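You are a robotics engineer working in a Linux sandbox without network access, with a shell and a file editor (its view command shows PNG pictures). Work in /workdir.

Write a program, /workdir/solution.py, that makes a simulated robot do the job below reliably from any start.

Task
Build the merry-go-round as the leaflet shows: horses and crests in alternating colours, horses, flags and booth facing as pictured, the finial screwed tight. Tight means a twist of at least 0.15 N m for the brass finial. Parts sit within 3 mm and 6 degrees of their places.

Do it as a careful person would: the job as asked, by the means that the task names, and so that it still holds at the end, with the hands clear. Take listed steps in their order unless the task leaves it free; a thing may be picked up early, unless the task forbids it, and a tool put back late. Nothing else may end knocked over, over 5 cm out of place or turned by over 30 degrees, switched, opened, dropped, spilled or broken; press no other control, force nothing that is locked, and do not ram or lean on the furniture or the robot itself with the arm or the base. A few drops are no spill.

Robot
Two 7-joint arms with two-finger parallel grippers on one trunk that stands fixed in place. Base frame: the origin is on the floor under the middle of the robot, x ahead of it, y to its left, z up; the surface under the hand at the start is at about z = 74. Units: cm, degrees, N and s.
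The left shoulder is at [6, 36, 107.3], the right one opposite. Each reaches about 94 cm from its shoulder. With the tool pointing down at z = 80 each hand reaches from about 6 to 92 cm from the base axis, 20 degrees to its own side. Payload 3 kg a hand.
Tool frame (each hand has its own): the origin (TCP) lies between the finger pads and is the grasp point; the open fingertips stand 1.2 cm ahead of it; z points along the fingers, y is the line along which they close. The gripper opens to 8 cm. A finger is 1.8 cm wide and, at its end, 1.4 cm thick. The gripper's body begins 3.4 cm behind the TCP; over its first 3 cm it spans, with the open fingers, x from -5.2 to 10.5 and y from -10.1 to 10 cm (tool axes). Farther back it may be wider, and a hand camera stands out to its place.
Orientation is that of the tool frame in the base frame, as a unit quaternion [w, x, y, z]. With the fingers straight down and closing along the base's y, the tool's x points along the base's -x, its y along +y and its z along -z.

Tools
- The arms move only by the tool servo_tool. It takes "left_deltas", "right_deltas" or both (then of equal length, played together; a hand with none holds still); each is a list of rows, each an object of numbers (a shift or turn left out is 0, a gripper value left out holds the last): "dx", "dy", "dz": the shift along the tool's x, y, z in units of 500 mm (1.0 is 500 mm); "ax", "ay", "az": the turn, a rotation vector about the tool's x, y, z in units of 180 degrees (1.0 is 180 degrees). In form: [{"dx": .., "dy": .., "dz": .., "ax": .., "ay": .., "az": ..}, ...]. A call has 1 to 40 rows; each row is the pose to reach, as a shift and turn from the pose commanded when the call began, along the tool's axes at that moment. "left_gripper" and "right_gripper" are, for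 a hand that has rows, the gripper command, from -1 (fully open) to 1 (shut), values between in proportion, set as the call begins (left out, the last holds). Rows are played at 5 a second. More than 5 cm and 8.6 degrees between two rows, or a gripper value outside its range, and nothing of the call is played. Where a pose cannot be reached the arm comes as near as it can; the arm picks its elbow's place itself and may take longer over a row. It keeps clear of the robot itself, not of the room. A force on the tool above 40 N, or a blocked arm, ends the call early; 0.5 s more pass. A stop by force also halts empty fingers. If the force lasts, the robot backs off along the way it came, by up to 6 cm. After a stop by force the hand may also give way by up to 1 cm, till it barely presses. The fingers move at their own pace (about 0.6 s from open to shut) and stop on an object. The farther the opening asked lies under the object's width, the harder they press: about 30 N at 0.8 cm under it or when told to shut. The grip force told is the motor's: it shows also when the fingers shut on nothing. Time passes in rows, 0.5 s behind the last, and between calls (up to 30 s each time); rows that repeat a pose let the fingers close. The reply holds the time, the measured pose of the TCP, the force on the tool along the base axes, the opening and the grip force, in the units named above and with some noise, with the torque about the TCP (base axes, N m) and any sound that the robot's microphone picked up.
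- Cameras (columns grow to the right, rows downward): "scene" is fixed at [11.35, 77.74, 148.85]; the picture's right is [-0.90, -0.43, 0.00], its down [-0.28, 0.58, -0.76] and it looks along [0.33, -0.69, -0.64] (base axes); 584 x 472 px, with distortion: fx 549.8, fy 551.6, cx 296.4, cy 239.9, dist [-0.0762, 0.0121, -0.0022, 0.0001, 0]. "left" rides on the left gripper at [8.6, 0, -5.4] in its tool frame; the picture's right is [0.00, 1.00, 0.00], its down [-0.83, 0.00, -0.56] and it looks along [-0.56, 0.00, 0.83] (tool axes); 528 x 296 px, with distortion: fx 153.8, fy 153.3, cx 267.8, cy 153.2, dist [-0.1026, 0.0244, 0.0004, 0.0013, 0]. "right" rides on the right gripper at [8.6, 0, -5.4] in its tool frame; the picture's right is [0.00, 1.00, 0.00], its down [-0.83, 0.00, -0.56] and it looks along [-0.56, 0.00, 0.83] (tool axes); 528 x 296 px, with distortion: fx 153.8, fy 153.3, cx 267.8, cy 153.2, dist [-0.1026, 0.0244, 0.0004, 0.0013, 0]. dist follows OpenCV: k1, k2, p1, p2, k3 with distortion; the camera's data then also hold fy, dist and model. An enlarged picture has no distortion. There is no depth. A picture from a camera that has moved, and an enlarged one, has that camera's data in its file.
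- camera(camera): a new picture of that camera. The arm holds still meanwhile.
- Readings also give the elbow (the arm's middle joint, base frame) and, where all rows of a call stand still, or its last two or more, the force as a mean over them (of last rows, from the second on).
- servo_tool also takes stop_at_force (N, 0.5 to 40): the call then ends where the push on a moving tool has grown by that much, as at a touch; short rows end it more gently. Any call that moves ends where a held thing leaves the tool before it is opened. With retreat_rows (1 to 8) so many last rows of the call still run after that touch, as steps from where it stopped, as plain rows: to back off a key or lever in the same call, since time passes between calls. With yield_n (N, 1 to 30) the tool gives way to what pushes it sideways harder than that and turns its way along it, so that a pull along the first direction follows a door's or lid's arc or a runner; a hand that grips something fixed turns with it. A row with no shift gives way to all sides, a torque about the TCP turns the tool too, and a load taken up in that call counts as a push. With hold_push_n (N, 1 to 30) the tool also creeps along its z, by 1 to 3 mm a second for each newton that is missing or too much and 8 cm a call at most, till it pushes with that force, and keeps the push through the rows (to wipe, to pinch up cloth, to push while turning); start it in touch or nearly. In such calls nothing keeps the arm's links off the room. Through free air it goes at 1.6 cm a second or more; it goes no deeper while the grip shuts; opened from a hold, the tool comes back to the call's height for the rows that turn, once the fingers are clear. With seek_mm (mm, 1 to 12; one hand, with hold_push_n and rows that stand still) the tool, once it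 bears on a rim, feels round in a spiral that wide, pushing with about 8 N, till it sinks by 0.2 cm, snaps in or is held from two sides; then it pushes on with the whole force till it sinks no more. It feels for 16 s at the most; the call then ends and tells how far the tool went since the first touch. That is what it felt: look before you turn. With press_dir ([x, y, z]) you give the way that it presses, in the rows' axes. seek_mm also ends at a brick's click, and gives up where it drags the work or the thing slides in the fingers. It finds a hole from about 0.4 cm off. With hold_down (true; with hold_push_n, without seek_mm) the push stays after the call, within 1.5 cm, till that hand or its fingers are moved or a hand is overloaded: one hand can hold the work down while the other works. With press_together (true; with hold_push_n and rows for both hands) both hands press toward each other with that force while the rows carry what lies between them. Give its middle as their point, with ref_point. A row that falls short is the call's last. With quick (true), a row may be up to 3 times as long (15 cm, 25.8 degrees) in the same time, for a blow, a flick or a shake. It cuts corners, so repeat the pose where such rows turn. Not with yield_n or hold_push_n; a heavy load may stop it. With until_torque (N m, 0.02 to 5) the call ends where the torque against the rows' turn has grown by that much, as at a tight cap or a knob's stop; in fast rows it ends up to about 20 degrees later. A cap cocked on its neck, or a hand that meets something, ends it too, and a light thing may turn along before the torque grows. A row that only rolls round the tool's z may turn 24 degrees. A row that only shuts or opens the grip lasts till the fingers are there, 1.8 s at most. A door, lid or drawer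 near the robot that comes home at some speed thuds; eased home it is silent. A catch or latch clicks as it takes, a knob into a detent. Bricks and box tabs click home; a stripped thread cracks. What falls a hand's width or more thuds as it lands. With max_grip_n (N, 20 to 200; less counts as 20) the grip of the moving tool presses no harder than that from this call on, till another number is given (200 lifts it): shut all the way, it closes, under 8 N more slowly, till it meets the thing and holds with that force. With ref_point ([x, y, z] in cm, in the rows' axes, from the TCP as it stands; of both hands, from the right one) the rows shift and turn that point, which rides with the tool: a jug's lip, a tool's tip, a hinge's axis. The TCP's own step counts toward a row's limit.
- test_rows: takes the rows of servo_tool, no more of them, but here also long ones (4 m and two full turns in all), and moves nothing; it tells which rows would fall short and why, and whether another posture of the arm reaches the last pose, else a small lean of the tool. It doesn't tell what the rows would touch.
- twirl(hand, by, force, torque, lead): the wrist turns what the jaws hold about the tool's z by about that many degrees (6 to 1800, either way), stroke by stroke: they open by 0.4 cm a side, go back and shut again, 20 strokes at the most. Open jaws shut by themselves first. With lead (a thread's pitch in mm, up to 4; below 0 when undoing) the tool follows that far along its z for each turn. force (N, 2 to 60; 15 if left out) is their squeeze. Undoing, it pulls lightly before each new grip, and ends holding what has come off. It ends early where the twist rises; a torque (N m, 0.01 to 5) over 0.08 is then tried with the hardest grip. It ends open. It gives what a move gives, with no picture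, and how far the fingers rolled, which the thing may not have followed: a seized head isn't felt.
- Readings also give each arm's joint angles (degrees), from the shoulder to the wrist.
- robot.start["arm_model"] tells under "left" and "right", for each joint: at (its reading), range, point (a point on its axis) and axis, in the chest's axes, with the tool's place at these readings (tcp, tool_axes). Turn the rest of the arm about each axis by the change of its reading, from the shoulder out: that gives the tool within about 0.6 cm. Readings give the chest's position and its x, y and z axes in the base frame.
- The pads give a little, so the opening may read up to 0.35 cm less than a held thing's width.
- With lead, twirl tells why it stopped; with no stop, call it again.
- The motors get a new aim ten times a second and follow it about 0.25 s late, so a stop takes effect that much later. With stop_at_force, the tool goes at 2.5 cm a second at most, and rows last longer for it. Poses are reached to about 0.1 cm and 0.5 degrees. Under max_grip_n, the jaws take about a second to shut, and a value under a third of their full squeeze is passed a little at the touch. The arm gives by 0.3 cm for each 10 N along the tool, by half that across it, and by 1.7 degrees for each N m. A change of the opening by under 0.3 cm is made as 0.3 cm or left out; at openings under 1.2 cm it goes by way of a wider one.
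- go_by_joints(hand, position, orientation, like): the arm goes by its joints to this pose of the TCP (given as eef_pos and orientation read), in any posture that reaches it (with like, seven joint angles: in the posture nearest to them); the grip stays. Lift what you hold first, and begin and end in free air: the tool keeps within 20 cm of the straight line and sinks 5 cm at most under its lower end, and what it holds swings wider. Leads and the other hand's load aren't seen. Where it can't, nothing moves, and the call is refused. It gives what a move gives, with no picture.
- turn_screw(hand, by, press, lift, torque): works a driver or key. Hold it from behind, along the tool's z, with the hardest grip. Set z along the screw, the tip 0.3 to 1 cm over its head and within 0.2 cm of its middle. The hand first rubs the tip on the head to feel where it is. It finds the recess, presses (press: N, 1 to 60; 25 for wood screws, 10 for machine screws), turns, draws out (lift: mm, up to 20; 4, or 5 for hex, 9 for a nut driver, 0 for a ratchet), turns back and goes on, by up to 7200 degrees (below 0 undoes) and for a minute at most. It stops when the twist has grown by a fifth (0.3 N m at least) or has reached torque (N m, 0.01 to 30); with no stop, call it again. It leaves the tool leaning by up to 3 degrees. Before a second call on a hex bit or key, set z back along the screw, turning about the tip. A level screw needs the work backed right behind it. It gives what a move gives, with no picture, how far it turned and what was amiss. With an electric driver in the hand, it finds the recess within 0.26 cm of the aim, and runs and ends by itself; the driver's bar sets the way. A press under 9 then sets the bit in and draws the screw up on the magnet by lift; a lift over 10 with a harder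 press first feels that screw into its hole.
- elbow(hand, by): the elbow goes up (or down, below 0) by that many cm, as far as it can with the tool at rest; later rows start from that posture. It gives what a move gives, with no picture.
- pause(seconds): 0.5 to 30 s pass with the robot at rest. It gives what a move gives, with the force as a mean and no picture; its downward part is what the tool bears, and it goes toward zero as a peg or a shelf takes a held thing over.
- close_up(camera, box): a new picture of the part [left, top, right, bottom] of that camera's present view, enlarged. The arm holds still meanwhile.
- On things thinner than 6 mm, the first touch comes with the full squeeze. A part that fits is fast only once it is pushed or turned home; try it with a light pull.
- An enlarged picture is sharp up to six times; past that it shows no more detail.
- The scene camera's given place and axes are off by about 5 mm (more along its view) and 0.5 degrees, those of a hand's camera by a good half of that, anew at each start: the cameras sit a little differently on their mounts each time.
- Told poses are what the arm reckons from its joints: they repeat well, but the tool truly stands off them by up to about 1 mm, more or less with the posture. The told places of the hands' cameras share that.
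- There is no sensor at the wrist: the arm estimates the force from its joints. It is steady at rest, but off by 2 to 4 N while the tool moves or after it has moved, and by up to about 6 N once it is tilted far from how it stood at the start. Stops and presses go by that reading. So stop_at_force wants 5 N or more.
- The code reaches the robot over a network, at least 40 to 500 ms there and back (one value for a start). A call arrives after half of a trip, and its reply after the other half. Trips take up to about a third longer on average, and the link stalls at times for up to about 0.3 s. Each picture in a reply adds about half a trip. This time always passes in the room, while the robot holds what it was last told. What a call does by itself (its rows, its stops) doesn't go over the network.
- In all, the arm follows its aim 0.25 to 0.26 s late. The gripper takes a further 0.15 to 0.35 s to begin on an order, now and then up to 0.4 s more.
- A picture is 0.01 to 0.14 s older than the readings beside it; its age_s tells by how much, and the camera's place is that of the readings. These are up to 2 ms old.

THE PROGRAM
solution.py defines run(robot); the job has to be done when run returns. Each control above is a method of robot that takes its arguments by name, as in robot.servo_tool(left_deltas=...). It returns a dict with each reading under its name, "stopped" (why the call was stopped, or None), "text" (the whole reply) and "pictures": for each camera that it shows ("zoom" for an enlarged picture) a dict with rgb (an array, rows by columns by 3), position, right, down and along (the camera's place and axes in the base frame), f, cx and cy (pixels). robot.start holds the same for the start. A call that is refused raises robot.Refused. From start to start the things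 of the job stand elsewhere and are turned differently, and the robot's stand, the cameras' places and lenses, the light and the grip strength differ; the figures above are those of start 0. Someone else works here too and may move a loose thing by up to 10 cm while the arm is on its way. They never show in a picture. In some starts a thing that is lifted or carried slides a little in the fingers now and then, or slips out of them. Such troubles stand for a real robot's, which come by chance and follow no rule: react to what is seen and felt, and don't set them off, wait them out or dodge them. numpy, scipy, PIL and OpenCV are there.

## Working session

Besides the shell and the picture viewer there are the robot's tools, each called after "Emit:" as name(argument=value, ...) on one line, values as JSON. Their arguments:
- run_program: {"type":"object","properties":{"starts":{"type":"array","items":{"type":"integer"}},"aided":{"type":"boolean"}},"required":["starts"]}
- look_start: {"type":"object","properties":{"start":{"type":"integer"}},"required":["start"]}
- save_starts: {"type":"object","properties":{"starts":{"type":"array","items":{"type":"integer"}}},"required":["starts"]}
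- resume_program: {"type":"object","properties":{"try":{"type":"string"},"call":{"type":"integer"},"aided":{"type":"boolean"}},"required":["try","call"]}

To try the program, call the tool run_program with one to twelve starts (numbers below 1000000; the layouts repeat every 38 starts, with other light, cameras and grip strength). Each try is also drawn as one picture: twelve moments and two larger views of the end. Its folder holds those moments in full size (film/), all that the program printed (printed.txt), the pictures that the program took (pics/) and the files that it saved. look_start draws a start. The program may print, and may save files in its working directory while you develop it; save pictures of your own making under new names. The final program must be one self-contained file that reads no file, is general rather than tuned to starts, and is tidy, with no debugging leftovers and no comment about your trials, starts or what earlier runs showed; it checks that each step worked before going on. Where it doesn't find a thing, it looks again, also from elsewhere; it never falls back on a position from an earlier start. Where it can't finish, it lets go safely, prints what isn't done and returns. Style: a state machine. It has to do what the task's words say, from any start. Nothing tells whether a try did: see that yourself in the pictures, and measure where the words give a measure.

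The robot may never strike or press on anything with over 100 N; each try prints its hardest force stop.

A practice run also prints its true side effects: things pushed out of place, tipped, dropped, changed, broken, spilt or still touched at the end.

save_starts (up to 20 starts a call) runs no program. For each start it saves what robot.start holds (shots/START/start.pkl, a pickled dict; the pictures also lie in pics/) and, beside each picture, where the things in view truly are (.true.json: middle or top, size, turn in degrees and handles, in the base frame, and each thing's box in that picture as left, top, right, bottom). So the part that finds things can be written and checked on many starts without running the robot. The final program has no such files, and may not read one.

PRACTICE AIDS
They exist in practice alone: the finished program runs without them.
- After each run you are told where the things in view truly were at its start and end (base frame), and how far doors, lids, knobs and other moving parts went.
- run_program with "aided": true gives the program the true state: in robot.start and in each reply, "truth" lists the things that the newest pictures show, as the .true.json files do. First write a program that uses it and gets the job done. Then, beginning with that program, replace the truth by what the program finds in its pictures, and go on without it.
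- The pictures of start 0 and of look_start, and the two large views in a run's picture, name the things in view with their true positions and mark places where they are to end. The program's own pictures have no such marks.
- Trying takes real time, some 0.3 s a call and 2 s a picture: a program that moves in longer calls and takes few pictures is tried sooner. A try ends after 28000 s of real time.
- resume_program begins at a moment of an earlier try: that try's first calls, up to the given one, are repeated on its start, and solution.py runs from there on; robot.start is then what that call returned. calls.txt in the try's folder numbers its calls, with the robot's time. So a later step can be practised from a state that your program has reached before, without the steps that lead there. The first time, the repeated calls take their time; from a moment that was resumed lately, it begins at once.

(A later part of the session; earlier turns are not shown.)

```bash
cd /workdir && cat src/30_arm.py
```

```text
# ---------------------------------------------------------------- arms

SIDE = {"left": 1, "right": -1}
MOUNT = shift(8.6, 0, -5.5) @ turn(y=-34.2) @ turn(z=90)
ROW_UNITS = np.array([50.0, 50.0, 50.0, 180.0, 180.0, 180.0])


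def finger_boxes(gap):
    """Rounded boxes in the tool's frame, as (pose, half sizes, radius)."""
    pieces = ((0.9, 0.0, 1.42, -0.8, 1.29, 0.45), (1.05, 0.65, 2.15, -2.0, -0.5, 0.2),
              (1.05, 0.5, 2.75, -3.6, -1.8, 0.2))
    return [(shift(0, side * (gap + y0 + y1) / 2, (z0 + z1) / 2), (x, (y1 - y0) / 2, (z1 - z0) / 2), radius)
            for side in (1, -1) for x, y0, y1, z0, z1, radius in pieces]


PALM = [(shift(z=-5.5), (2.3, 10.2, 2.1), 0.5), (shift(z=-8.25), (3.1, 10.2, 2.25), 0.5),
        (shift(-4.0, 0, -6.05), (1.35, 1.75, 1.95), 0.1)]
BRACKETS = [(shift(9.2, 0, -6.55) @ turn(y=-34.2), (1.15, 1.15, 2.15), 0.1),
            (shift(5.4, 0, -8.3) @ turn(y=-21), (3.0, 0.9, 0.9), 0.1),
            (shift(z=-17), (4.6, 4.6, 7.2), 2.0), (shift(0, 4.5, -13.5), (3.0, 4.5, 2.5), 1.0)]


def box_shape(boxes):
    return joined(prism(centred(2 * x, 2 * y), -z, z).at(pose) for pose, (x, y, z), _ in boxes)


@lru_cache
def hand_triangles(gap):
    return box_shape(finger_boxes(gap) + PALM).triangles


def pad_shape(gap):
    """The finger pads, whose edges show where the camera sits on the hand."""
    arc = ring(0.5, 12)[:4] + (0.4, 0.79)
    pad = prism(np.array(mirrored([(0.9, -0.44), *arc])), -gap / 2 - 0.925, -gap / 2 - 0.012, crease=0)
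    seam = line([(0.45, gap / 2 + 0.925), (-0.79, gap / 2 + 0.925)], 0.9, closed=False)
    pad = pad.at(turn(x=90)) + seam.at(turn(y=90))
    shanks = box_shape([box for box in finger_boxes(gap) if box[0][2, 3] < 0])
    return pad + pad.at(np.diag([1.0, -1.0, 1.0, 1.0])) + Shape(shanks.triangles)


def between(start, end, step, angle, long_way=False):
    """Poses from one to another, easing in and out, no farther apart than a step and an angle."""
    qz, qw = Rotation.from_matrix(end[:3, :3] @ start[:3, :3].T).as_quat()[2:]
    yaw = wrap(np.degrees(2 * np.arctan2(qz, qw)))
    lean = untwist(turn(z=-yaw) @ end @ inv(start))[3:]
    if long_way:
        yaw -= np.copysign(360, yaw)
    travel = end[:3, 3] - start[:3, 3]
    count = int(np.ceil(max(norm(travel) / step, (abs(yaw) + norm(lean)) / angle, 1)))
    speeds = np.r_[0.4, np.ones(count - 1), 0.6] if count > 1 else np.ones(1)
    poses = []
    for share in np.cumsum(speeds) / speeds.sum():
        pose = turn(z=share * yaw) @ turn(*(share * lean)) @ start
        pose[:3, 3] = start[:3, 3] + share * travel
        poses.append(pose)
    return poses


class Chain:
    """An arm's joints, to tell beforehand where it can go."""

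    def __init__(self, model, chest):
        self.at, self.range = np.array(model["at"]), np.array(model["range"])
        self.points, self.axes = np.array(model["point"]), unit(np.array(model["axis"]))
        self.rest = shift(*model["tcp"])
        self.rest[:3, :3] = Rotation.from_matrix(np.array(model["tool_axes"]).T).as_matrix()
        self.chest = chest

    def forward(self, joints):
        """The tool's pose, and a point on each joint's axis with that axis."""
        frame, points, axes = self.chest, [], []
        for point, axis, angle in zip(self.points, self.axes, joints - self.at):
            points.append(carry(frame, point))
            axes.append(frame[:3, :3] @ axis)
            step = turn(*(axis * angle))
            step[:3, 3] = point - step[:3, :3] @ point
            frame = frame @ step
        return frame @ self.rest, np.array(points), np.array(axes)

    def follow(self, pose, joints):
        """The joint angles for a pose that the least motion leads to, or None."""
        low, high = self.range.T
        for _ in range(12):
            tool, points, axes = self.forward(joints)
            error = np.r_[(pose[:3, 3] - tool[:3, 3]) / 30, np.radians(untwist(pose @ inv(tool))[3:])]
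            if norm(error) < 0.005:
                return joints
            jacobian = np.c_[np.cross(axes, tool[:3, 3] - points) / 30, axes].T
            for _ in range(2):
                change = np.degrees(jacobian.T @ np.linalg.solve(jacobian @ jacobian.T + 1e-3 * np.eye(6), error))
                jacobian[:, ((joints <= low) & (change < 0)) | ((joints >= high) & (change > 0))] = 0
            joints = np.clip(joints + np.clip(change, -15, 15), low, high)
        return None

    def strain(self, joints):
        """Grows from zero as joints near their limits or the arm stretches out."""
        slack = np.minimum(joints - self.range[:, 0], self.range[:, 1] - joints)
        slack[3] = min(2 * slack[3], (joints[3] - 30) / 2)
        return float((np.maximum(1 - slack / 20, 0) ** 2).sum())

    def trace(self, poses, joints):
        """The joint angles at each pose of a path, or None if the arm cannot follow it."""
        postures = []
        for pose in poses:
            joints = self.follow(pose, joints)
            if joints is None:
                return None
            postures.append(joints)
        return postures


class Arm:
    """One arm with its gripper and camera."""

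    def __init__(self, robot, name, readings):
        self.robot, self.name, self.readings = robot, name, readings
        chest = shift(*readings["chest position"])
        chest[:3, :3] = np.array(readings["chest axes"]).T
        self.chain = Chain(robot.start["arm_model"][name], chest)
        self.lens = robot.start["pictures"][name]
        self.mount, self.cast = MOUNT, (0.0, 0.0)
        self.aim = self.pose

    def read(self, key):
        return np.array(self.readings[f"{self.name}_{key}"], float)

    @property
    def pose(self):
        pose = shift(*self.read("eef_pos"))
        pose[:3, :3] = Rotation.from_quat(np.roll(self.read("orientation"), -1)).as_matrix()
        return pose

    @property
    def joints(self):
        return self.read("joint angles")

    @property
    def gap(self):
        return float(self.read("finger_gap"))

    def call(self, control, **arguments):
        reply = getattr(self.robot, control)(**arguments)
        self.readings.update(reply)
        return reply

    def act(self, control, **arguments):
        """Calls a control that moves the arm in its own way."""
        reply = self.call(control, hand=self.name, **arguments)
        self.aim = self.pose
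        return reply

    def play(self, poses, gap=None, **options):
        """Sends poses as rows, which count from the last aim; tells why it stopped early, if it did."""
        while poses:
            steps = [untwist(inv(self.aim) @ pose) for pose in poses[:40]]
            count = next((i for i, step in enumerate(steps) if norm(step[3:]) > 165), len(steps))
            options[f"{self.name}_deltas"] = [
                dict(zip(("dx", "dy", "dz", "ax", "ay", "az"), (step / ROW_UNITS).tolist())) for step in steps[:count]]
            if gap is not None:
                options[f"{self.name}_gripper"] = float(np.clip(1 - gap / 4, -1, 1))
            stopped = self.call("servo_tool", **options)["stopped"]
            aim, poses = poses[count - 1], poses[count:]
            self.aim = aim if not stopped and near(aim, self.pose, 0.12, 0.6) else self.pose
            if stopped or not near(aim, self.pose, 0.8, 4):
                return stopped or "fell short"
        return None

    def move(self, *stops, step=2.0, angle=6.0, **options):
        """Goes straight from stop to stop and comes to rest."""
        poses = [self.aim]
        for stop in stops:
            poses += between(poses[-1], stop, step, angle)
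        return self.play(poses[1:] + poses[-1:], **options)

    def set_gap(self, gap, **options):
        return self.play([self.aim] * 3, gap=gap, **options)

    def view_of(self, picture):
        """The camera's axes are told more finely than the tool's."""
        tool = self.pose
        axes = np.c_[picture["right"], picture["down"], picture["along"]]
        tool[:3, :3] = Rotation.from_matrix(axes @ MOUNT[:3, :3].T).as_matrix()
        return View(picture, tool, self.mount, self.gap, self.cast)

    def look(self):
        return self.view_of(self.call("camera", camera=self.name)["pictures"][self.name])

    def look_closely(self, points, margin=1.15):
        """An enlarged picture that holds these points of the base frame."""
        wide = View(self.lens, self.pose, self.mount, self.gap)
        pixels = np.clip(wide.project(np.reshape(points, (-1, 3))), 0, wide.size)
        low, high = pixels.min(0), pixels.max(0)
        half = wide.size / 2 * np.clip(margin * ((high - low) / wide.size).max(), 1 / 6, 0.8)
        middle = np.clip((low + high) / 2, half, wide.size - half)
        box = np.round(np.r_[middle - half, middle + half]).astype(int).tolist()
        return self.view_of(self.call("close_up", camera=self.name, box=box)["pictures"]["zoom"])
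```

```bash
cd /workdir && cat src/40_world.py
```

```text
# ---------------------------------------------------------------- what stands where

# By how much a pose may be off, as shifts and turns in the base axes.
ROUGH = (0.6, 0.6, 0.15, 1.5, 1.5, 8)
CLOSE = (0.2, 0.2, 0.1, 0.5, 0.5, 2)


@dataclass(eq=False)
class Thing:
    """A thing that has been seen. Its carrier, if any, is an arm or another thing."""
    kind: Kind
    local: np.ndarray
    carrier: object = None

    @property
    def pose(self):
        return self.local if self.carrier is None else self.carrier.pose @ self.local

    @pose.setter
    def pose(self, pose):
        self.local = pose if self.carrier is None else inv(self.carrier.pose) @ pose

    @property
    def middle(self):
        return carry(self.pose, self.kind.shape.middle)

    @property
    def skin(self):
        return carry(self.pose, self.kind.shape.skin)

    def pass_to(self, carrier):
        pose, self.carrier = self.pose, carrier
        self.pose = pose

    @property
    def root(self):
        return self.carrier.root if isinstance(self.carrier, Thing) else self

    def rides_on(self, carrier):
        return self is carrier or self.carrier is carrier or (
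            isinstance(self.carrier, Thing) and self.carrier.rides_on(carrier))


class World:
    """The table and all that has been seen on it."""

    def __init__(self, table):
        self.table = table
        self.things = []
        self.clutter = np.zeros((0, 3))

    def add(self, kind, pose):
        self.things.append(Thing(kind, pose))
        return self.things[-1]

    def all_of(self, *kinds):
        return [thing for thing in self.things if thing.kind in kinds]

    def level(self, points):
        """The height of the table or the mat under each point."""
        flat = np.array(points, float)[..., :2]
        heights = np.full(flat.shape[:-1], self.table)
        for mat in self.all_of(MAT):
            inside = np.abs((flat - mat.pose[:2, 3]) @ mat.pose[:2, :2]).max(-1) < MAT_SIDE / 2
            heights = np.where(inside, self.table + MAT_HEIGHT, heights)
        return heights

    def cover(self, view, middle, radius, without=()):
        """The triangles that may stand between a camera and a ball."""
        eye = view.camera[:3, 3]
        ray, triangles = middle - eye, [carry(view.tool, hand_triangles(view.gap))] if view.gap is not None else []
        for thing in self.things:
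            pose = view.tool @ thing.local if isinstance(thing.carrier, Arm) else thing.pose
            offset = carry(pose, thing.kind.shape.middle) - eye
            in_line = norm(np.clip(offset @ ray / (ray @ ray), 0, 1) * ray - offset) < thing.kind.shape.radius + radius
            if in_line and thing.kind is not MAT and thing not in without:
                triangles.append(carry(pose, thing.kind.shape.triangles))
        return np.concatenate([np.zeros((0, 3, 3)), *triangles])

    def sightings(self, shape, pose, views, without=()):
        """The views that may show a shape, each with what may hide it."""
        middle = carry(pose, shape.middle)
        return [(shape, view, self.cover(view, middle, shape.radius + 1, without)) for view in views
                if view.frames(middle, -0.7 * shape.radius * view.scale(middle))]

    def measure(self, shape, pose, views, spread, without=(), **options):
        return fit(self.sightings(shape, pose, views, without), pose, spread, **options)

    def group(self, thing):
        return [other for other in self.things if other.rides_on(thing)]

    def locate(self, thing, views, spread, poses=None, **options):
        """Measures a thing together with all that rides on it, and keeps the pose if it is credible."""
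        group = self.group(thing)
        shape = joined(other.kind.shape.at(inv(thing.pose) @ other.pose) for other in group)
        found = best(self.measure(shape, pose, views, spread, group, **options) for pose in poses or [thing.pose])
        if found.is_fair:
            thing.pose = found.pose
        return found

    def recognise(self, kind, pose, views, without=()):
        """The kind of this form whose paint is seen at a pose; the given one where that is unclear."""
        def evidence(other):
            found = self.measure(other.shape, pose, views, [0.01] * 6, without, tries=0)
            return found.paint * found.dabs + 2 * (other is kind)

        return max(family_of(kind), key=evidence)

    def paint_peaks(self, kind, rest, views, centre, reach):
        """The places round a centre where a kind's paints show and stand out, with their scores."""
        shape = kind.shape
        step = max(shape.radius / 12, 0.25)
        rim, half = int(1.2 * shape.radius / step) + 6, int(reach / step)
        axis = step * np.arange(-half - rim, half + rim + 1)
        places = (grid(axis, axis) + centre[:2]).reshape(len(axis), len(axis), 2)
        ground = self.level(places)
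        paints = sorted(set(shape.paints) & {PAINT[name] for name in kind.marks})

        @lru_cache(None)
        def layer(paint, height):
            points = np.dstack([places, ground + height * step])
            total, weight = 0.0, 0.5
            for view in views:
                seen = view.frames(points) * view.scale(centre)
                total += seen * view.feature(view.level(centre, 0.7 * step), view.project(points), 2 + paint)
                weight += seen
            return total / weight

        def share(paint, points):
            cells = np.rint(points / step).astype(int) + (rim, rim, 0)
            return np.mean([layer(paint, z)[x:x + 2 * half + 1, y:y + 2 * half + 1] for x, y, z in cells], axis=0)

        def score(yaw):
            marks = carry(turn(z=yaw) @ rest, shape.dabs)
            return np.exp(np.mean([np.log(share(paint, marks[shape.paints == paint]) + 0.1) for paint in paints], 0))

        scores = np.max([score(yaw) for yaw in range(0, 360, 15)], axis=0) - 0.1
        around = np.c_[ring(1.2 * shape.radius + 1, 12), np.full(12, carry(rest, shape.middle)[2])]
        scores *= 1 - min((share(paint, around) for paint in paints), key=np.mean)
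        peaks = (scores >= maximum_filter(scores, 9)) & (scores > 0.15)
        return list(zip(scores[peaks], places[rim:-rim, rim:-rim][peaks]))

    def settle(self, kind, rest, place, views):
        """The best fit of a thing that rests near a place, turned any way."""
        shape, base = kind.shape, shift(*place, float(self.level(place)))
        sightings = self.sightings(shape, base @ rest, views)
        if not sightings:
            return Fit()
        slack = max(shape.radius / 10, 0.35)
        spread = np.array([slack, slack, 0.2, 2.0, 2.0, 8]) / np.repeat([1, max(shape.radius / 8, 1)], 3)
        steps = RANDOM.normal(size=(300, 6)) * spread * (1, 1, 0, 0, 0, 1)
        trials = []
        for yaw in np.arange(0, kind.period if tilt_of(rest) < 1 else 360, 2.5 * spread[5]):
            problem = posing(sightings, base @ turn(z=yaw) @ rest, spread)
            values, score = problem.best_step(np.zeros(6), steps, slack / 2)
            trials.append((score, problem.poses_for(values)[0]))
        trials.sort(key=lambda trial: -trial[0])
        spread *= 0.5, 0.5, 1, 1, 1, 0.5
        found = best(fit(sightings, pose, spread, tries=1) for _, pose in trials[:3])
        if found.edges < 0.35:
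            return found
        middle = shift(*carry(found.pose, shape.middle))
        poses = [middle @ turn(z=180) @ inv(middle) @ found.pose, *kind.mistakable(found.pose)]
        return best([found, *(fit(sightings, pose, spread, tries=1) for pose in poses)])

    def is_taken(self, place):
        return any(np.linalg.norm(thing.skin[:, :2] - place[:2], axis=1).min() < 0.6
                   for thing in self.things if thing.kind.grips and not isinstance(thing.carrier, Arm))

    def gather(self, kinds, count, views, centre, reach):
        """Adds so many things of one form from round a centre, as far as they are seen."""
        added, doubtful = [], []

        def add(kind, found):
            if len(added) < count and not self.is_taken(carry(found.pose, kind.shape.middle)):
                added.append(self.add(self.recognise(kind, found.pose, views), found.pose))

        for rest in kinds[0].rests():
            peaks = [(score, place, kind) for kind in kinds if len(added) < count
                     for score, place in self.paint_peaks(kind, rest, views, centre, reach)]
            peaks.sort(key=lambda peak: -peak[0])
            free = (peak for peak in peaks if len(added) < count and not self.is_taken(peak[1]))
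            for _, place, kind in islice(free, 2 * (count - len(added)) + 3):
                found = self.settle(kind, rest, place, views)
                if found.is_sure:
                    add(kind, found)
                elif found.is_fair:
                    doubtful.append((kind, found))
        for kind, found in sorted(doubtful, key=lambda guess: -guess[1].merit):
            add(kind, found)
        for thing in added:
            if thing.kind.holder and tilt_of(thing.pose) < 10 and not self.holder_of(thing):
                self.add(thing.kind.holder, standing(*thing.pose[:3, 3], yaw_of(thing.pose)))
        return added

    def holder_of(self, thing):
        return next((holder for holder in self.all_of(thing.kind.holder)
                     if norm(holder.pose[:3, 3] - thing.pose[:3, 3]) < 1), None)

    def find_clutter(self, views, centre):
        """Takes for an obstacle what stands beside the mat and is brightly coloured in every view."""
        axis, heights = np.arange(-36, 36.1, 1.5), np.arange(1, 17, 1.5)
        places = grid(axis, axis) + centre[:2]
        known = cKDTree(np.concatenate([thing.skin[:, :2] for thing in self.things]))
        places = places[known.query(places)[0] > 2]
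        points = np.array([np.c_[places, np.full(len(places), self.table + z)] for z in heights])
        framed = np.array([view.frames(points) for view in views])
        plain = np.array([sum(view.feature(1, view.project(points), 2 + PAINT[name]) for name in ("wood", "grey"))
                          for view in views])
        solid = (framed.sum(0) >= 3) & ((framed * plain).max(0) < 0.6)
        self.clutter = np.concatenate([self.clutter, points[np.logical_and.accumulate(solid)]])


def find_cast(views, plinth):
    """By how much a camera's hues are off, from the plinth's paints."""
    offsets, usual = [], np.array([samples[0] for samples in PAINTS.values()])
    for view in views:
        sight = Sight(PLINTH.shape, plinth.pose, view, np.zeros((0, 3, 3)))
        columns, rows = np.rint(view.project(sight.dabs)).astype(int).T
        offsets.extend(hues(view.rgb[rows, columns]) - usual[sight.paints])
    return np.median(offsets, axis=0)


def find_mount(world, plinth, views, pad_view):
    """Fits where a camera sits on its hand, together with the plinth's pose. Changes the views."""
    pads = [(pad_shape(pad_view.gap), pad_view, np.zeros((0, 3, 3)))]
    seen = fit(pads, pad_view.tool, (0.3, 0.3, 0.3, 0.1, 0.1, 0.1), tries=4).pose
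    mount = inv(seen) @ pad_view.camera
    for view in (*views, pad_view):
        view.mount = mount
    sightings = world.sightings(PLINTH.shape, plinth.pose, views, [plinth])
    start = fit(sightings, plinth.pose, (0.5, 0.5, 0.4, 0.1, 0.1, 1.5)).pose

    def poses_for(values):
        poses = [start @ twist(values[:6])] * len(views) + [pad_view.tool]
        return [view.camera @ inv(twist(values[6:])) @ inv(view.camera) @ pose
                for view, pose in zip((*views, pad_view), poses)]

    spread = (0.3, 0.3, 0.3, 0.05, 0.05, 1, 0.15, 0.15, 0.15, 0.4, 0.4, 0.4)
    found = Problem(sightings + pads, poses_for, spread).adjust(np.zeros(12), (6, 4, 2.5, 2))
    found.pose = start @ twist(found.values[:6])
    return mount @ twist(found.values[6:]), found
```

```bash
cd /workdir && cat src/50_plan.py
```

```text
# ---------------------------------------------------------------- planning

class Room:
    """Tells how far a hand, its wrist and its load keep from the things round them."""

    FAR = 3.0

    def __init__(self, world, without=()):
        things = [thing for thing in world.things if thing.kind is not MAT and thing not in without]
        clouds = [(thing.skin, 0.6 if thing.kind is LEAFLET else 0.0) for thing in things] + [(world.clutter, 0.7)]
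        self.points = np.concatenate([cloud for cloud, _ in clouds])
        self.padding = np.concatenate([np.full(len(cloud), padding) for cloud, padding in clouds])
        self.tree, self.level = cKDTree(self.points), world.level

    def of_balls(self, middles, radius):
        distance, index = self.tree.query(middles, distance_upper_bound=radius + self.FAR)
        gaps = distance - np.r_[self.padding, 0][index]
        return min(gaps.min(), (middles[:, 2] - self.level(middles)).min()) - radius

    def of_hand(self, tool, gap):
        local = carry(inv(tool), self.points)
        close = (np.abs(local - (3, 0, -11)) < np.add((9, 10.5, 13), self.FAR)).all(1)
        local, padding, least = local[close], self.padding[close], self.FAR
        for pose, half, radius in finger_boxes(gap) + PALM + BRACKETS:
            core = np.subtract(half, radius)
            outside = np.abs((local - pose[:3, 3]) @ pose[:3, :3]) - core
            gaps = np.linalg.norm(np.maximum(outside, 0), axis=1) + np.minimum(outside.max(1), 0) - padding
            corners = carry(tool @ pose, CORNERS * core)
            least = min(least, gaps.min(initial=np.inf) - radius, (corners[:, 2] - self.level(corners)).min() - radius)
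        return least

    def of_wrist(self, chain, joints):
        points = chain.forward(joints)[1]
        return self.of_balls(points[4] + np.outer((0, 0.2, 0.4), points[3] - points[4]), 6.5)

    def of_load(self, shape, pose):
        return self.of_balls(carry(pose, shape.skin), 0.0)


CORNERS = grid((-1, 1), (-1, 1), (-1, 1))


def drawn_back(tool, by):
    return tool @ shift(z=-by)


@dataclass
class Path:
    """Poses of the tool with the arm's joints at each."""
    poses: list
    postures: list
    strain: float = 0.0

    def on_to(self, chain, *stops):
        """This path continued through stops, turning whichever way round suits the wrist; or None."""
        path = self
        for stop in stops:
            if near(path.poses[-1], stop, 0.01, 0.05):
                continue
            options = []
            for long_way in (False, True):
                leg = between(path.poses[-1], stop, 3.5, 7.5, long_way)
                postures = chain.trace(leg, path.postures[-1])
                if postures:
                    strain = chain.strain(postures[-1]) + 0.2 * long_way
                    options.append(Path(path.poses + leg, path.postures + postures, max(path.strain, strain)))
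                    if strain < 0.2:
                        break
            if not options:
                return None
            path = min(options, key=lambda option: option.strain)
        return path


def find_route(world, arm, goal, gap, load=None):
    """The lowest way to a pose that keeps clear of everything."""
    room = Room(world, [load])

    def clearance(tool):
        spare = room.of_hand(tool, gap)
        return spare if load is None else min(spare, room.of_load(load.kind.shape, tool @ load.local))

    ends = [(tool, clearance(tool)) for tool in (arm.aim, goal)]

    def is_clear(tool, joints):
        wanted = min(1.5, *(spare - 0.2 + 0.05 * apart(tool, end)[0] for end, spare in ends))
        return clearance(tool) >= wanted and room.of_wrist(arm.chain, joints) > 0

    for lift, back, inward in sorted(product((0, 2, 4, 7, 11, 16, 22), (0, 6), (0, 10)), key=sum):
        first, last = drawn_back(arm.aim, back), drawn_back(goal, back)
        height = max(first[2, 3], last[2, 3]) + lift
        high = [shift(-inward, 0, height - tool[2, 3]) @ tool for tool in (first, last)]
        path = Path([arm.aim], [arm.joints]).on_to(arm.chain, first, *high, last, goal)
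        if path and all(map(is_clear, path.poses[1:], path.postures[1:])):
            return path.poses[1:] + [goal]
    return None


def viewpoint(point, distance, yaw, lean=0.0):
    """The tool's pose for its camera to look at a point from a distance."""
    camera = pointing_down(0, 0, 0, yaw, lean) @ MOUNT
    return shift(*(point - camera[:3, 3] - distance * camera[:3, 2])) @ camera @ inv(MOUNT)


def ball(middle, radius):
    return middle + radius * np.r_[np.eye(3), -np.eye(3)]


@dataclass(eq=False)
class Seat:
    """A place for a kind of part: on the part in another seat, or else in the base frame."""
    kind: Kind
    local: np.ndarray
    base: "Seat" = None
    thing: Thing = None
    entry: float = None
    attempts: int = 0

    def __post_init__(self):
        self.entry = self.kind.entry if self.entry is None else self.entry

    @property
    def pose(self):
        return self.local if self.base is None else self.base.thing.pose @ self.local


def leaflet_seats(plinth):
    """The seats in the order of the leaflet's steps."""
    platform, column = Seat(PLATFORM, shift(z=2.2), plinth), Seat(COLUMN, shift(z=4.4), plinth)
    deck, canopy = Seat(DECK, shift(z=6.4), column), Seat(CANOPY, shift(z=6.9), column)
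    return [platform, *(Seat(HORSES[k % 2], local, platform) for k, local in enumerate(HORSE_SEATS)),
            column, deck, *(Seat(CRESTS[k % 2], local, deck) for k, local in enumerate(CREST_SEATS)),
            canopy, Seat(FINIAL, shift(z=3.5), canopy),
            Seat(BOOTH, BOOTH_SEAT, plinth), *(Seat(FLAG, local, plinth) for local in FLAG_SEATS)]


HOVER = 6.0
# Joint angles of the right arm at rest: with its elbow up, then swung outwards and inwards.
POSTURES = np.array([(-7, -15, -11, 143, -3, 52, -16), (59, -48, -71, 139, -49, 70, 18), (66, -64, -72, 137, -59, 82, 25),
                     (-94, -44, 69, 139, 45, 67, -52), (-101, -58, 72, 138, 56, 78, -60)], float)


def rest_pose(arm):
    return pointing_down(48, 50 * SIDE[arm.name], 102)


def rest_postures(arm):
    mirror = np.array([-SIDE[arm.name], 1] * 4)[:7]
    return [arm.chain.follow(rest_pose(arm), posture * mirror) for posture in POSTURES]


def is_wound_up(arm):
    return np.abs(arm.joints[[0, 2]]).max() > 80


@dataclass
class Move:
    """One way to bring a thing to a seat. Of the poses in which it looks alike, it is taken in one."""
    thing: Thing
    start: np.ndarray
    grip: Grip
    seat: Seat
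    cost: float
    arm: Arm = None
    posture: np.ndarray = None       # to be taken first, at rest

    @property
    def pick(self):
        return self.start @ self.grip.pose

    @property
    def place(self):
        return self.seat.pose @ self.grip.pose

    @property
    def wide(self):
        return min(self.grip.width + 2.0, 8.0)

    @property
    def ajar(self):
        return max(self.grip.width + 0.9, 1.5)


def is_workable(tool):
    """Whether the tool points downwards and closes level."""
    return tool[2, 2] < -0.4 and abs(tool[2, 1]) < 0.15


def turned_away(tool):
    """Grows from zero as the tool turns its camera from the robot's side."""
    return abs(wrap(yaw_of(tool) - 180)) / 400


class Planner:
    """Chooses the thing, the grip, the arm and its posture for a seat."""

    def __init__(self, world, arms, failed):
        self.world, self.arms, self.failed = world, arms, failed
        self.room_without = lru_cache(None)(lambda *things: Room(world, things))
        self.postures = lru_cache(None)(rest_postures)
        self.spares = {}

    def spare(self, room, tool, gap, lift=0.0):
        """The least room that the hand has at a pose, on its way back from there, and above it."""
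        key = room, gap, (tool + 1e-6).round(2).tobytes()
        if key not in self.spares:
            poses = [drawn_back(tool, by) for by in (0, 1, 2, 4, HOVER)]
            poses += [raised(tool, by) for by in np.arange(lift, 0.5, -1.5)]
            self.spares[key] = Room.FAR
            for pose in poses:
                if self.spares[key] > 0:
                    self.spares[key] = min(self.spares[key], room.of_hand(pose, gap))
        return self.spares[key]

    def options(self, things, seats, loose=False):
        """The moves that leave room for the hand, cheapest first, each with the cost of its tightness."""
        moves = []
        for thing in things:
            picks = [(start, grip, start @ grip.pose) for start in thing.kind.alike(thing.pose)
                     for grip in thing.kind.grips if (loose or not grip.loose) and is_workable(start @ grip.pose)]
            for (start, grip, pick), (seat, cost) in product(picks, seats):
                place = seat.pose @ grip.pose
                if is_workable(place):
                    looks_outwards = seat.base and seat.local[:2, 3] @ (seat.local @ grip.pose)[:2, 0] < -1
                    cost += grip.cost + turned_away(pick) + turned_away(place) + 0.6 * bool(looks_outwards)
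                    cost += 0.01 * (pick[0, 3] + norm(pick[:3, 3] - place[:3, 3]))
                    moves.append(Move(thing, start, grip, seat, cost))
        for move in sorted(moves, key=lambda move: move.cost):
            spare = self.spare(self.room_without(), move.pick, move.wide)
            if spare > 0.15:
                room = self.room_without(move.thing)
                spare = min(spare, self.spare(room, move.place, move.ajar, move.seat.entry + 2.5))
            if spare > 0.15:
                yield move, 1.5 * max(0.8 - spare, 0) + 8 * max(0.4 - spare, 0)

    def strain(self, move, chain, path):
        """How hard a move is on an arm that begins with a path; infinite if it cannot make it."""
        strain = 0.0
        for tool, room in ((move.pick, self.room_without()), (move.place, self.room_without(move.thing))):
            path = path.on_to(chain, raised(tool, 10), drawn_back(tool, HOVER), tool)
            if path is None or room.of_wrist(chain, path.postures[-1]) < 0.5:
                return np.inf
            strain += chain.strain(path.postures[-1])
            path = path.on_to(chain, raised(tool, 10))
            if path is None:
                return np.inf
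        return strain + path.strain

    def beginnings(self, move):
        """The arms and postures that may begin a move, as (cost, arm, posture)."""
        for arm in self.arms:
            if not any(other is arm and near(pick, move.pick, 1, 4) for other, pick in self.failed):
                across = 0.04 * max(-SIDE[arm.name] * (move.pick[1, 3] + move.place[1, 3]), 0)
                yield across + 0.5 * is_wound_up(arm), arm, None
                for number, posture in enumerate(self.postures(arm)):
                    yield across + 0.4 + 0.1 * number, arm, posture

    def choose(self, things, seats, loose=False):
        chosen, least = None, np.inf
        for move, tightness in islice(self.options(things, seats, loose), 30):
            if move.cost > least - 0.15:
                break
            for cost, arm, posture in sorted(self.beginnings(move), key=lambda beginning: beginning[0]):
                cost += move.cost + tightness
                if cost < least - 0.15:
                    path = Path([arm.aim], [arm.joints]) if posture is None else Path([rest_pose(arm)], [posture])
                    cost += self.strain(move, arm.chain, path)
                    if cost < least:
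                        chosen, least = replace(move, arm=arm, posture=posture, cost=cost), cost
        return chosen

    def resting_places(self, thing, goal):
        """Where a thing may be put down to be gripped anew, each with the cost of going on from there."""
        world, kind = self.world, thing.kind

        def onward(pose):
            options = self.options([Thing(kind, pose)], [(goal, 0.0)])
            return next((move.cost + tightness for move, tightness in options), 6.0)

        if kind.holder:
            taken = [world.holder_of(other) for other in world.all_of(*family_of(kind))]
            seats = [Seat(kind, local, Seat(holder.kind, holder.pose, thing=holder))
                     for holder in world.all_of(kind.holder) if holder not in taken
                     for local in holder.kind.alike(np.eye(4))]
            return [(seat, onward(seat.pose)) for seat in seats]
        room, steps = self.room_without(thing), np.arange(-9, 9.1, 3)
        places = np.concatenate([carry(mat.pose, grid(steps, steps, [MAT_HEIGHT])) for mat in world.all_of(MAT)])
        free = np.minimum(room.tree.query(places + (0, 0, 3))[0], 12)
        awkward = 0.1 * np.linalg.norm(places - thing.middle, axis=1) + 0.5 * np.maximum(52 - places[:, 0], 0)
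        lies, seats = tilt_of(thing.pose) > 45, []
        for place, yaw in product(places[np.argsort(awkward - free)[:2]], range(0, 360, 30)):
            upright = standing(*place, yaw)
            cost = onward(upright)
            poses = [(upright, cost)]
            if lies:
                poses += [(upright @ turn(*tilt, 0), cost + 0.5) for tilt in ring(10, 4)]
                poses += [(upright @ shift(*-thing.middle) @ thing.pose, 9.0)]
            seats += [(Seat(kind, raised(pose, place[2] - kind.shape.lowest(pose)), entry=0.0), cost)
                      for pose, cost in poses]
        return seats

    def facing_places(self, plinth):
        """Where the plinth may stand, near where it is, with its front to the robot."""
        room, seats = self.room_without(plinth), []
        for offset in grid((-2, 0, 2), (-2, 0, 2), (0,)):
            pose = standing(*(plinth.middle + offset), -90) @ shift(*-PLINTH.shape.middle)
            skin = carry(pose, PLINTH.shape.skin)
            spare = room.tree.query(skin)[0].min()
            if spare > 0.7 and np.all(self.world.level(skin) == self.world.table):
                seats.append((Seat(PLINTH, pose), 0.2 * norm(offset) + 0.3 * max(3 - spare, 0)))
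        return seats

    def move_to(self, seat, things):
        """A move straight to the seat, or else one that stands a thing up better."""
        move = self.choose(things, [(seat, 0.0)])
        for thing in things:
            move = move or self.choose([thing], self.resting_places(thing, seat), loose=True)
        return move
```

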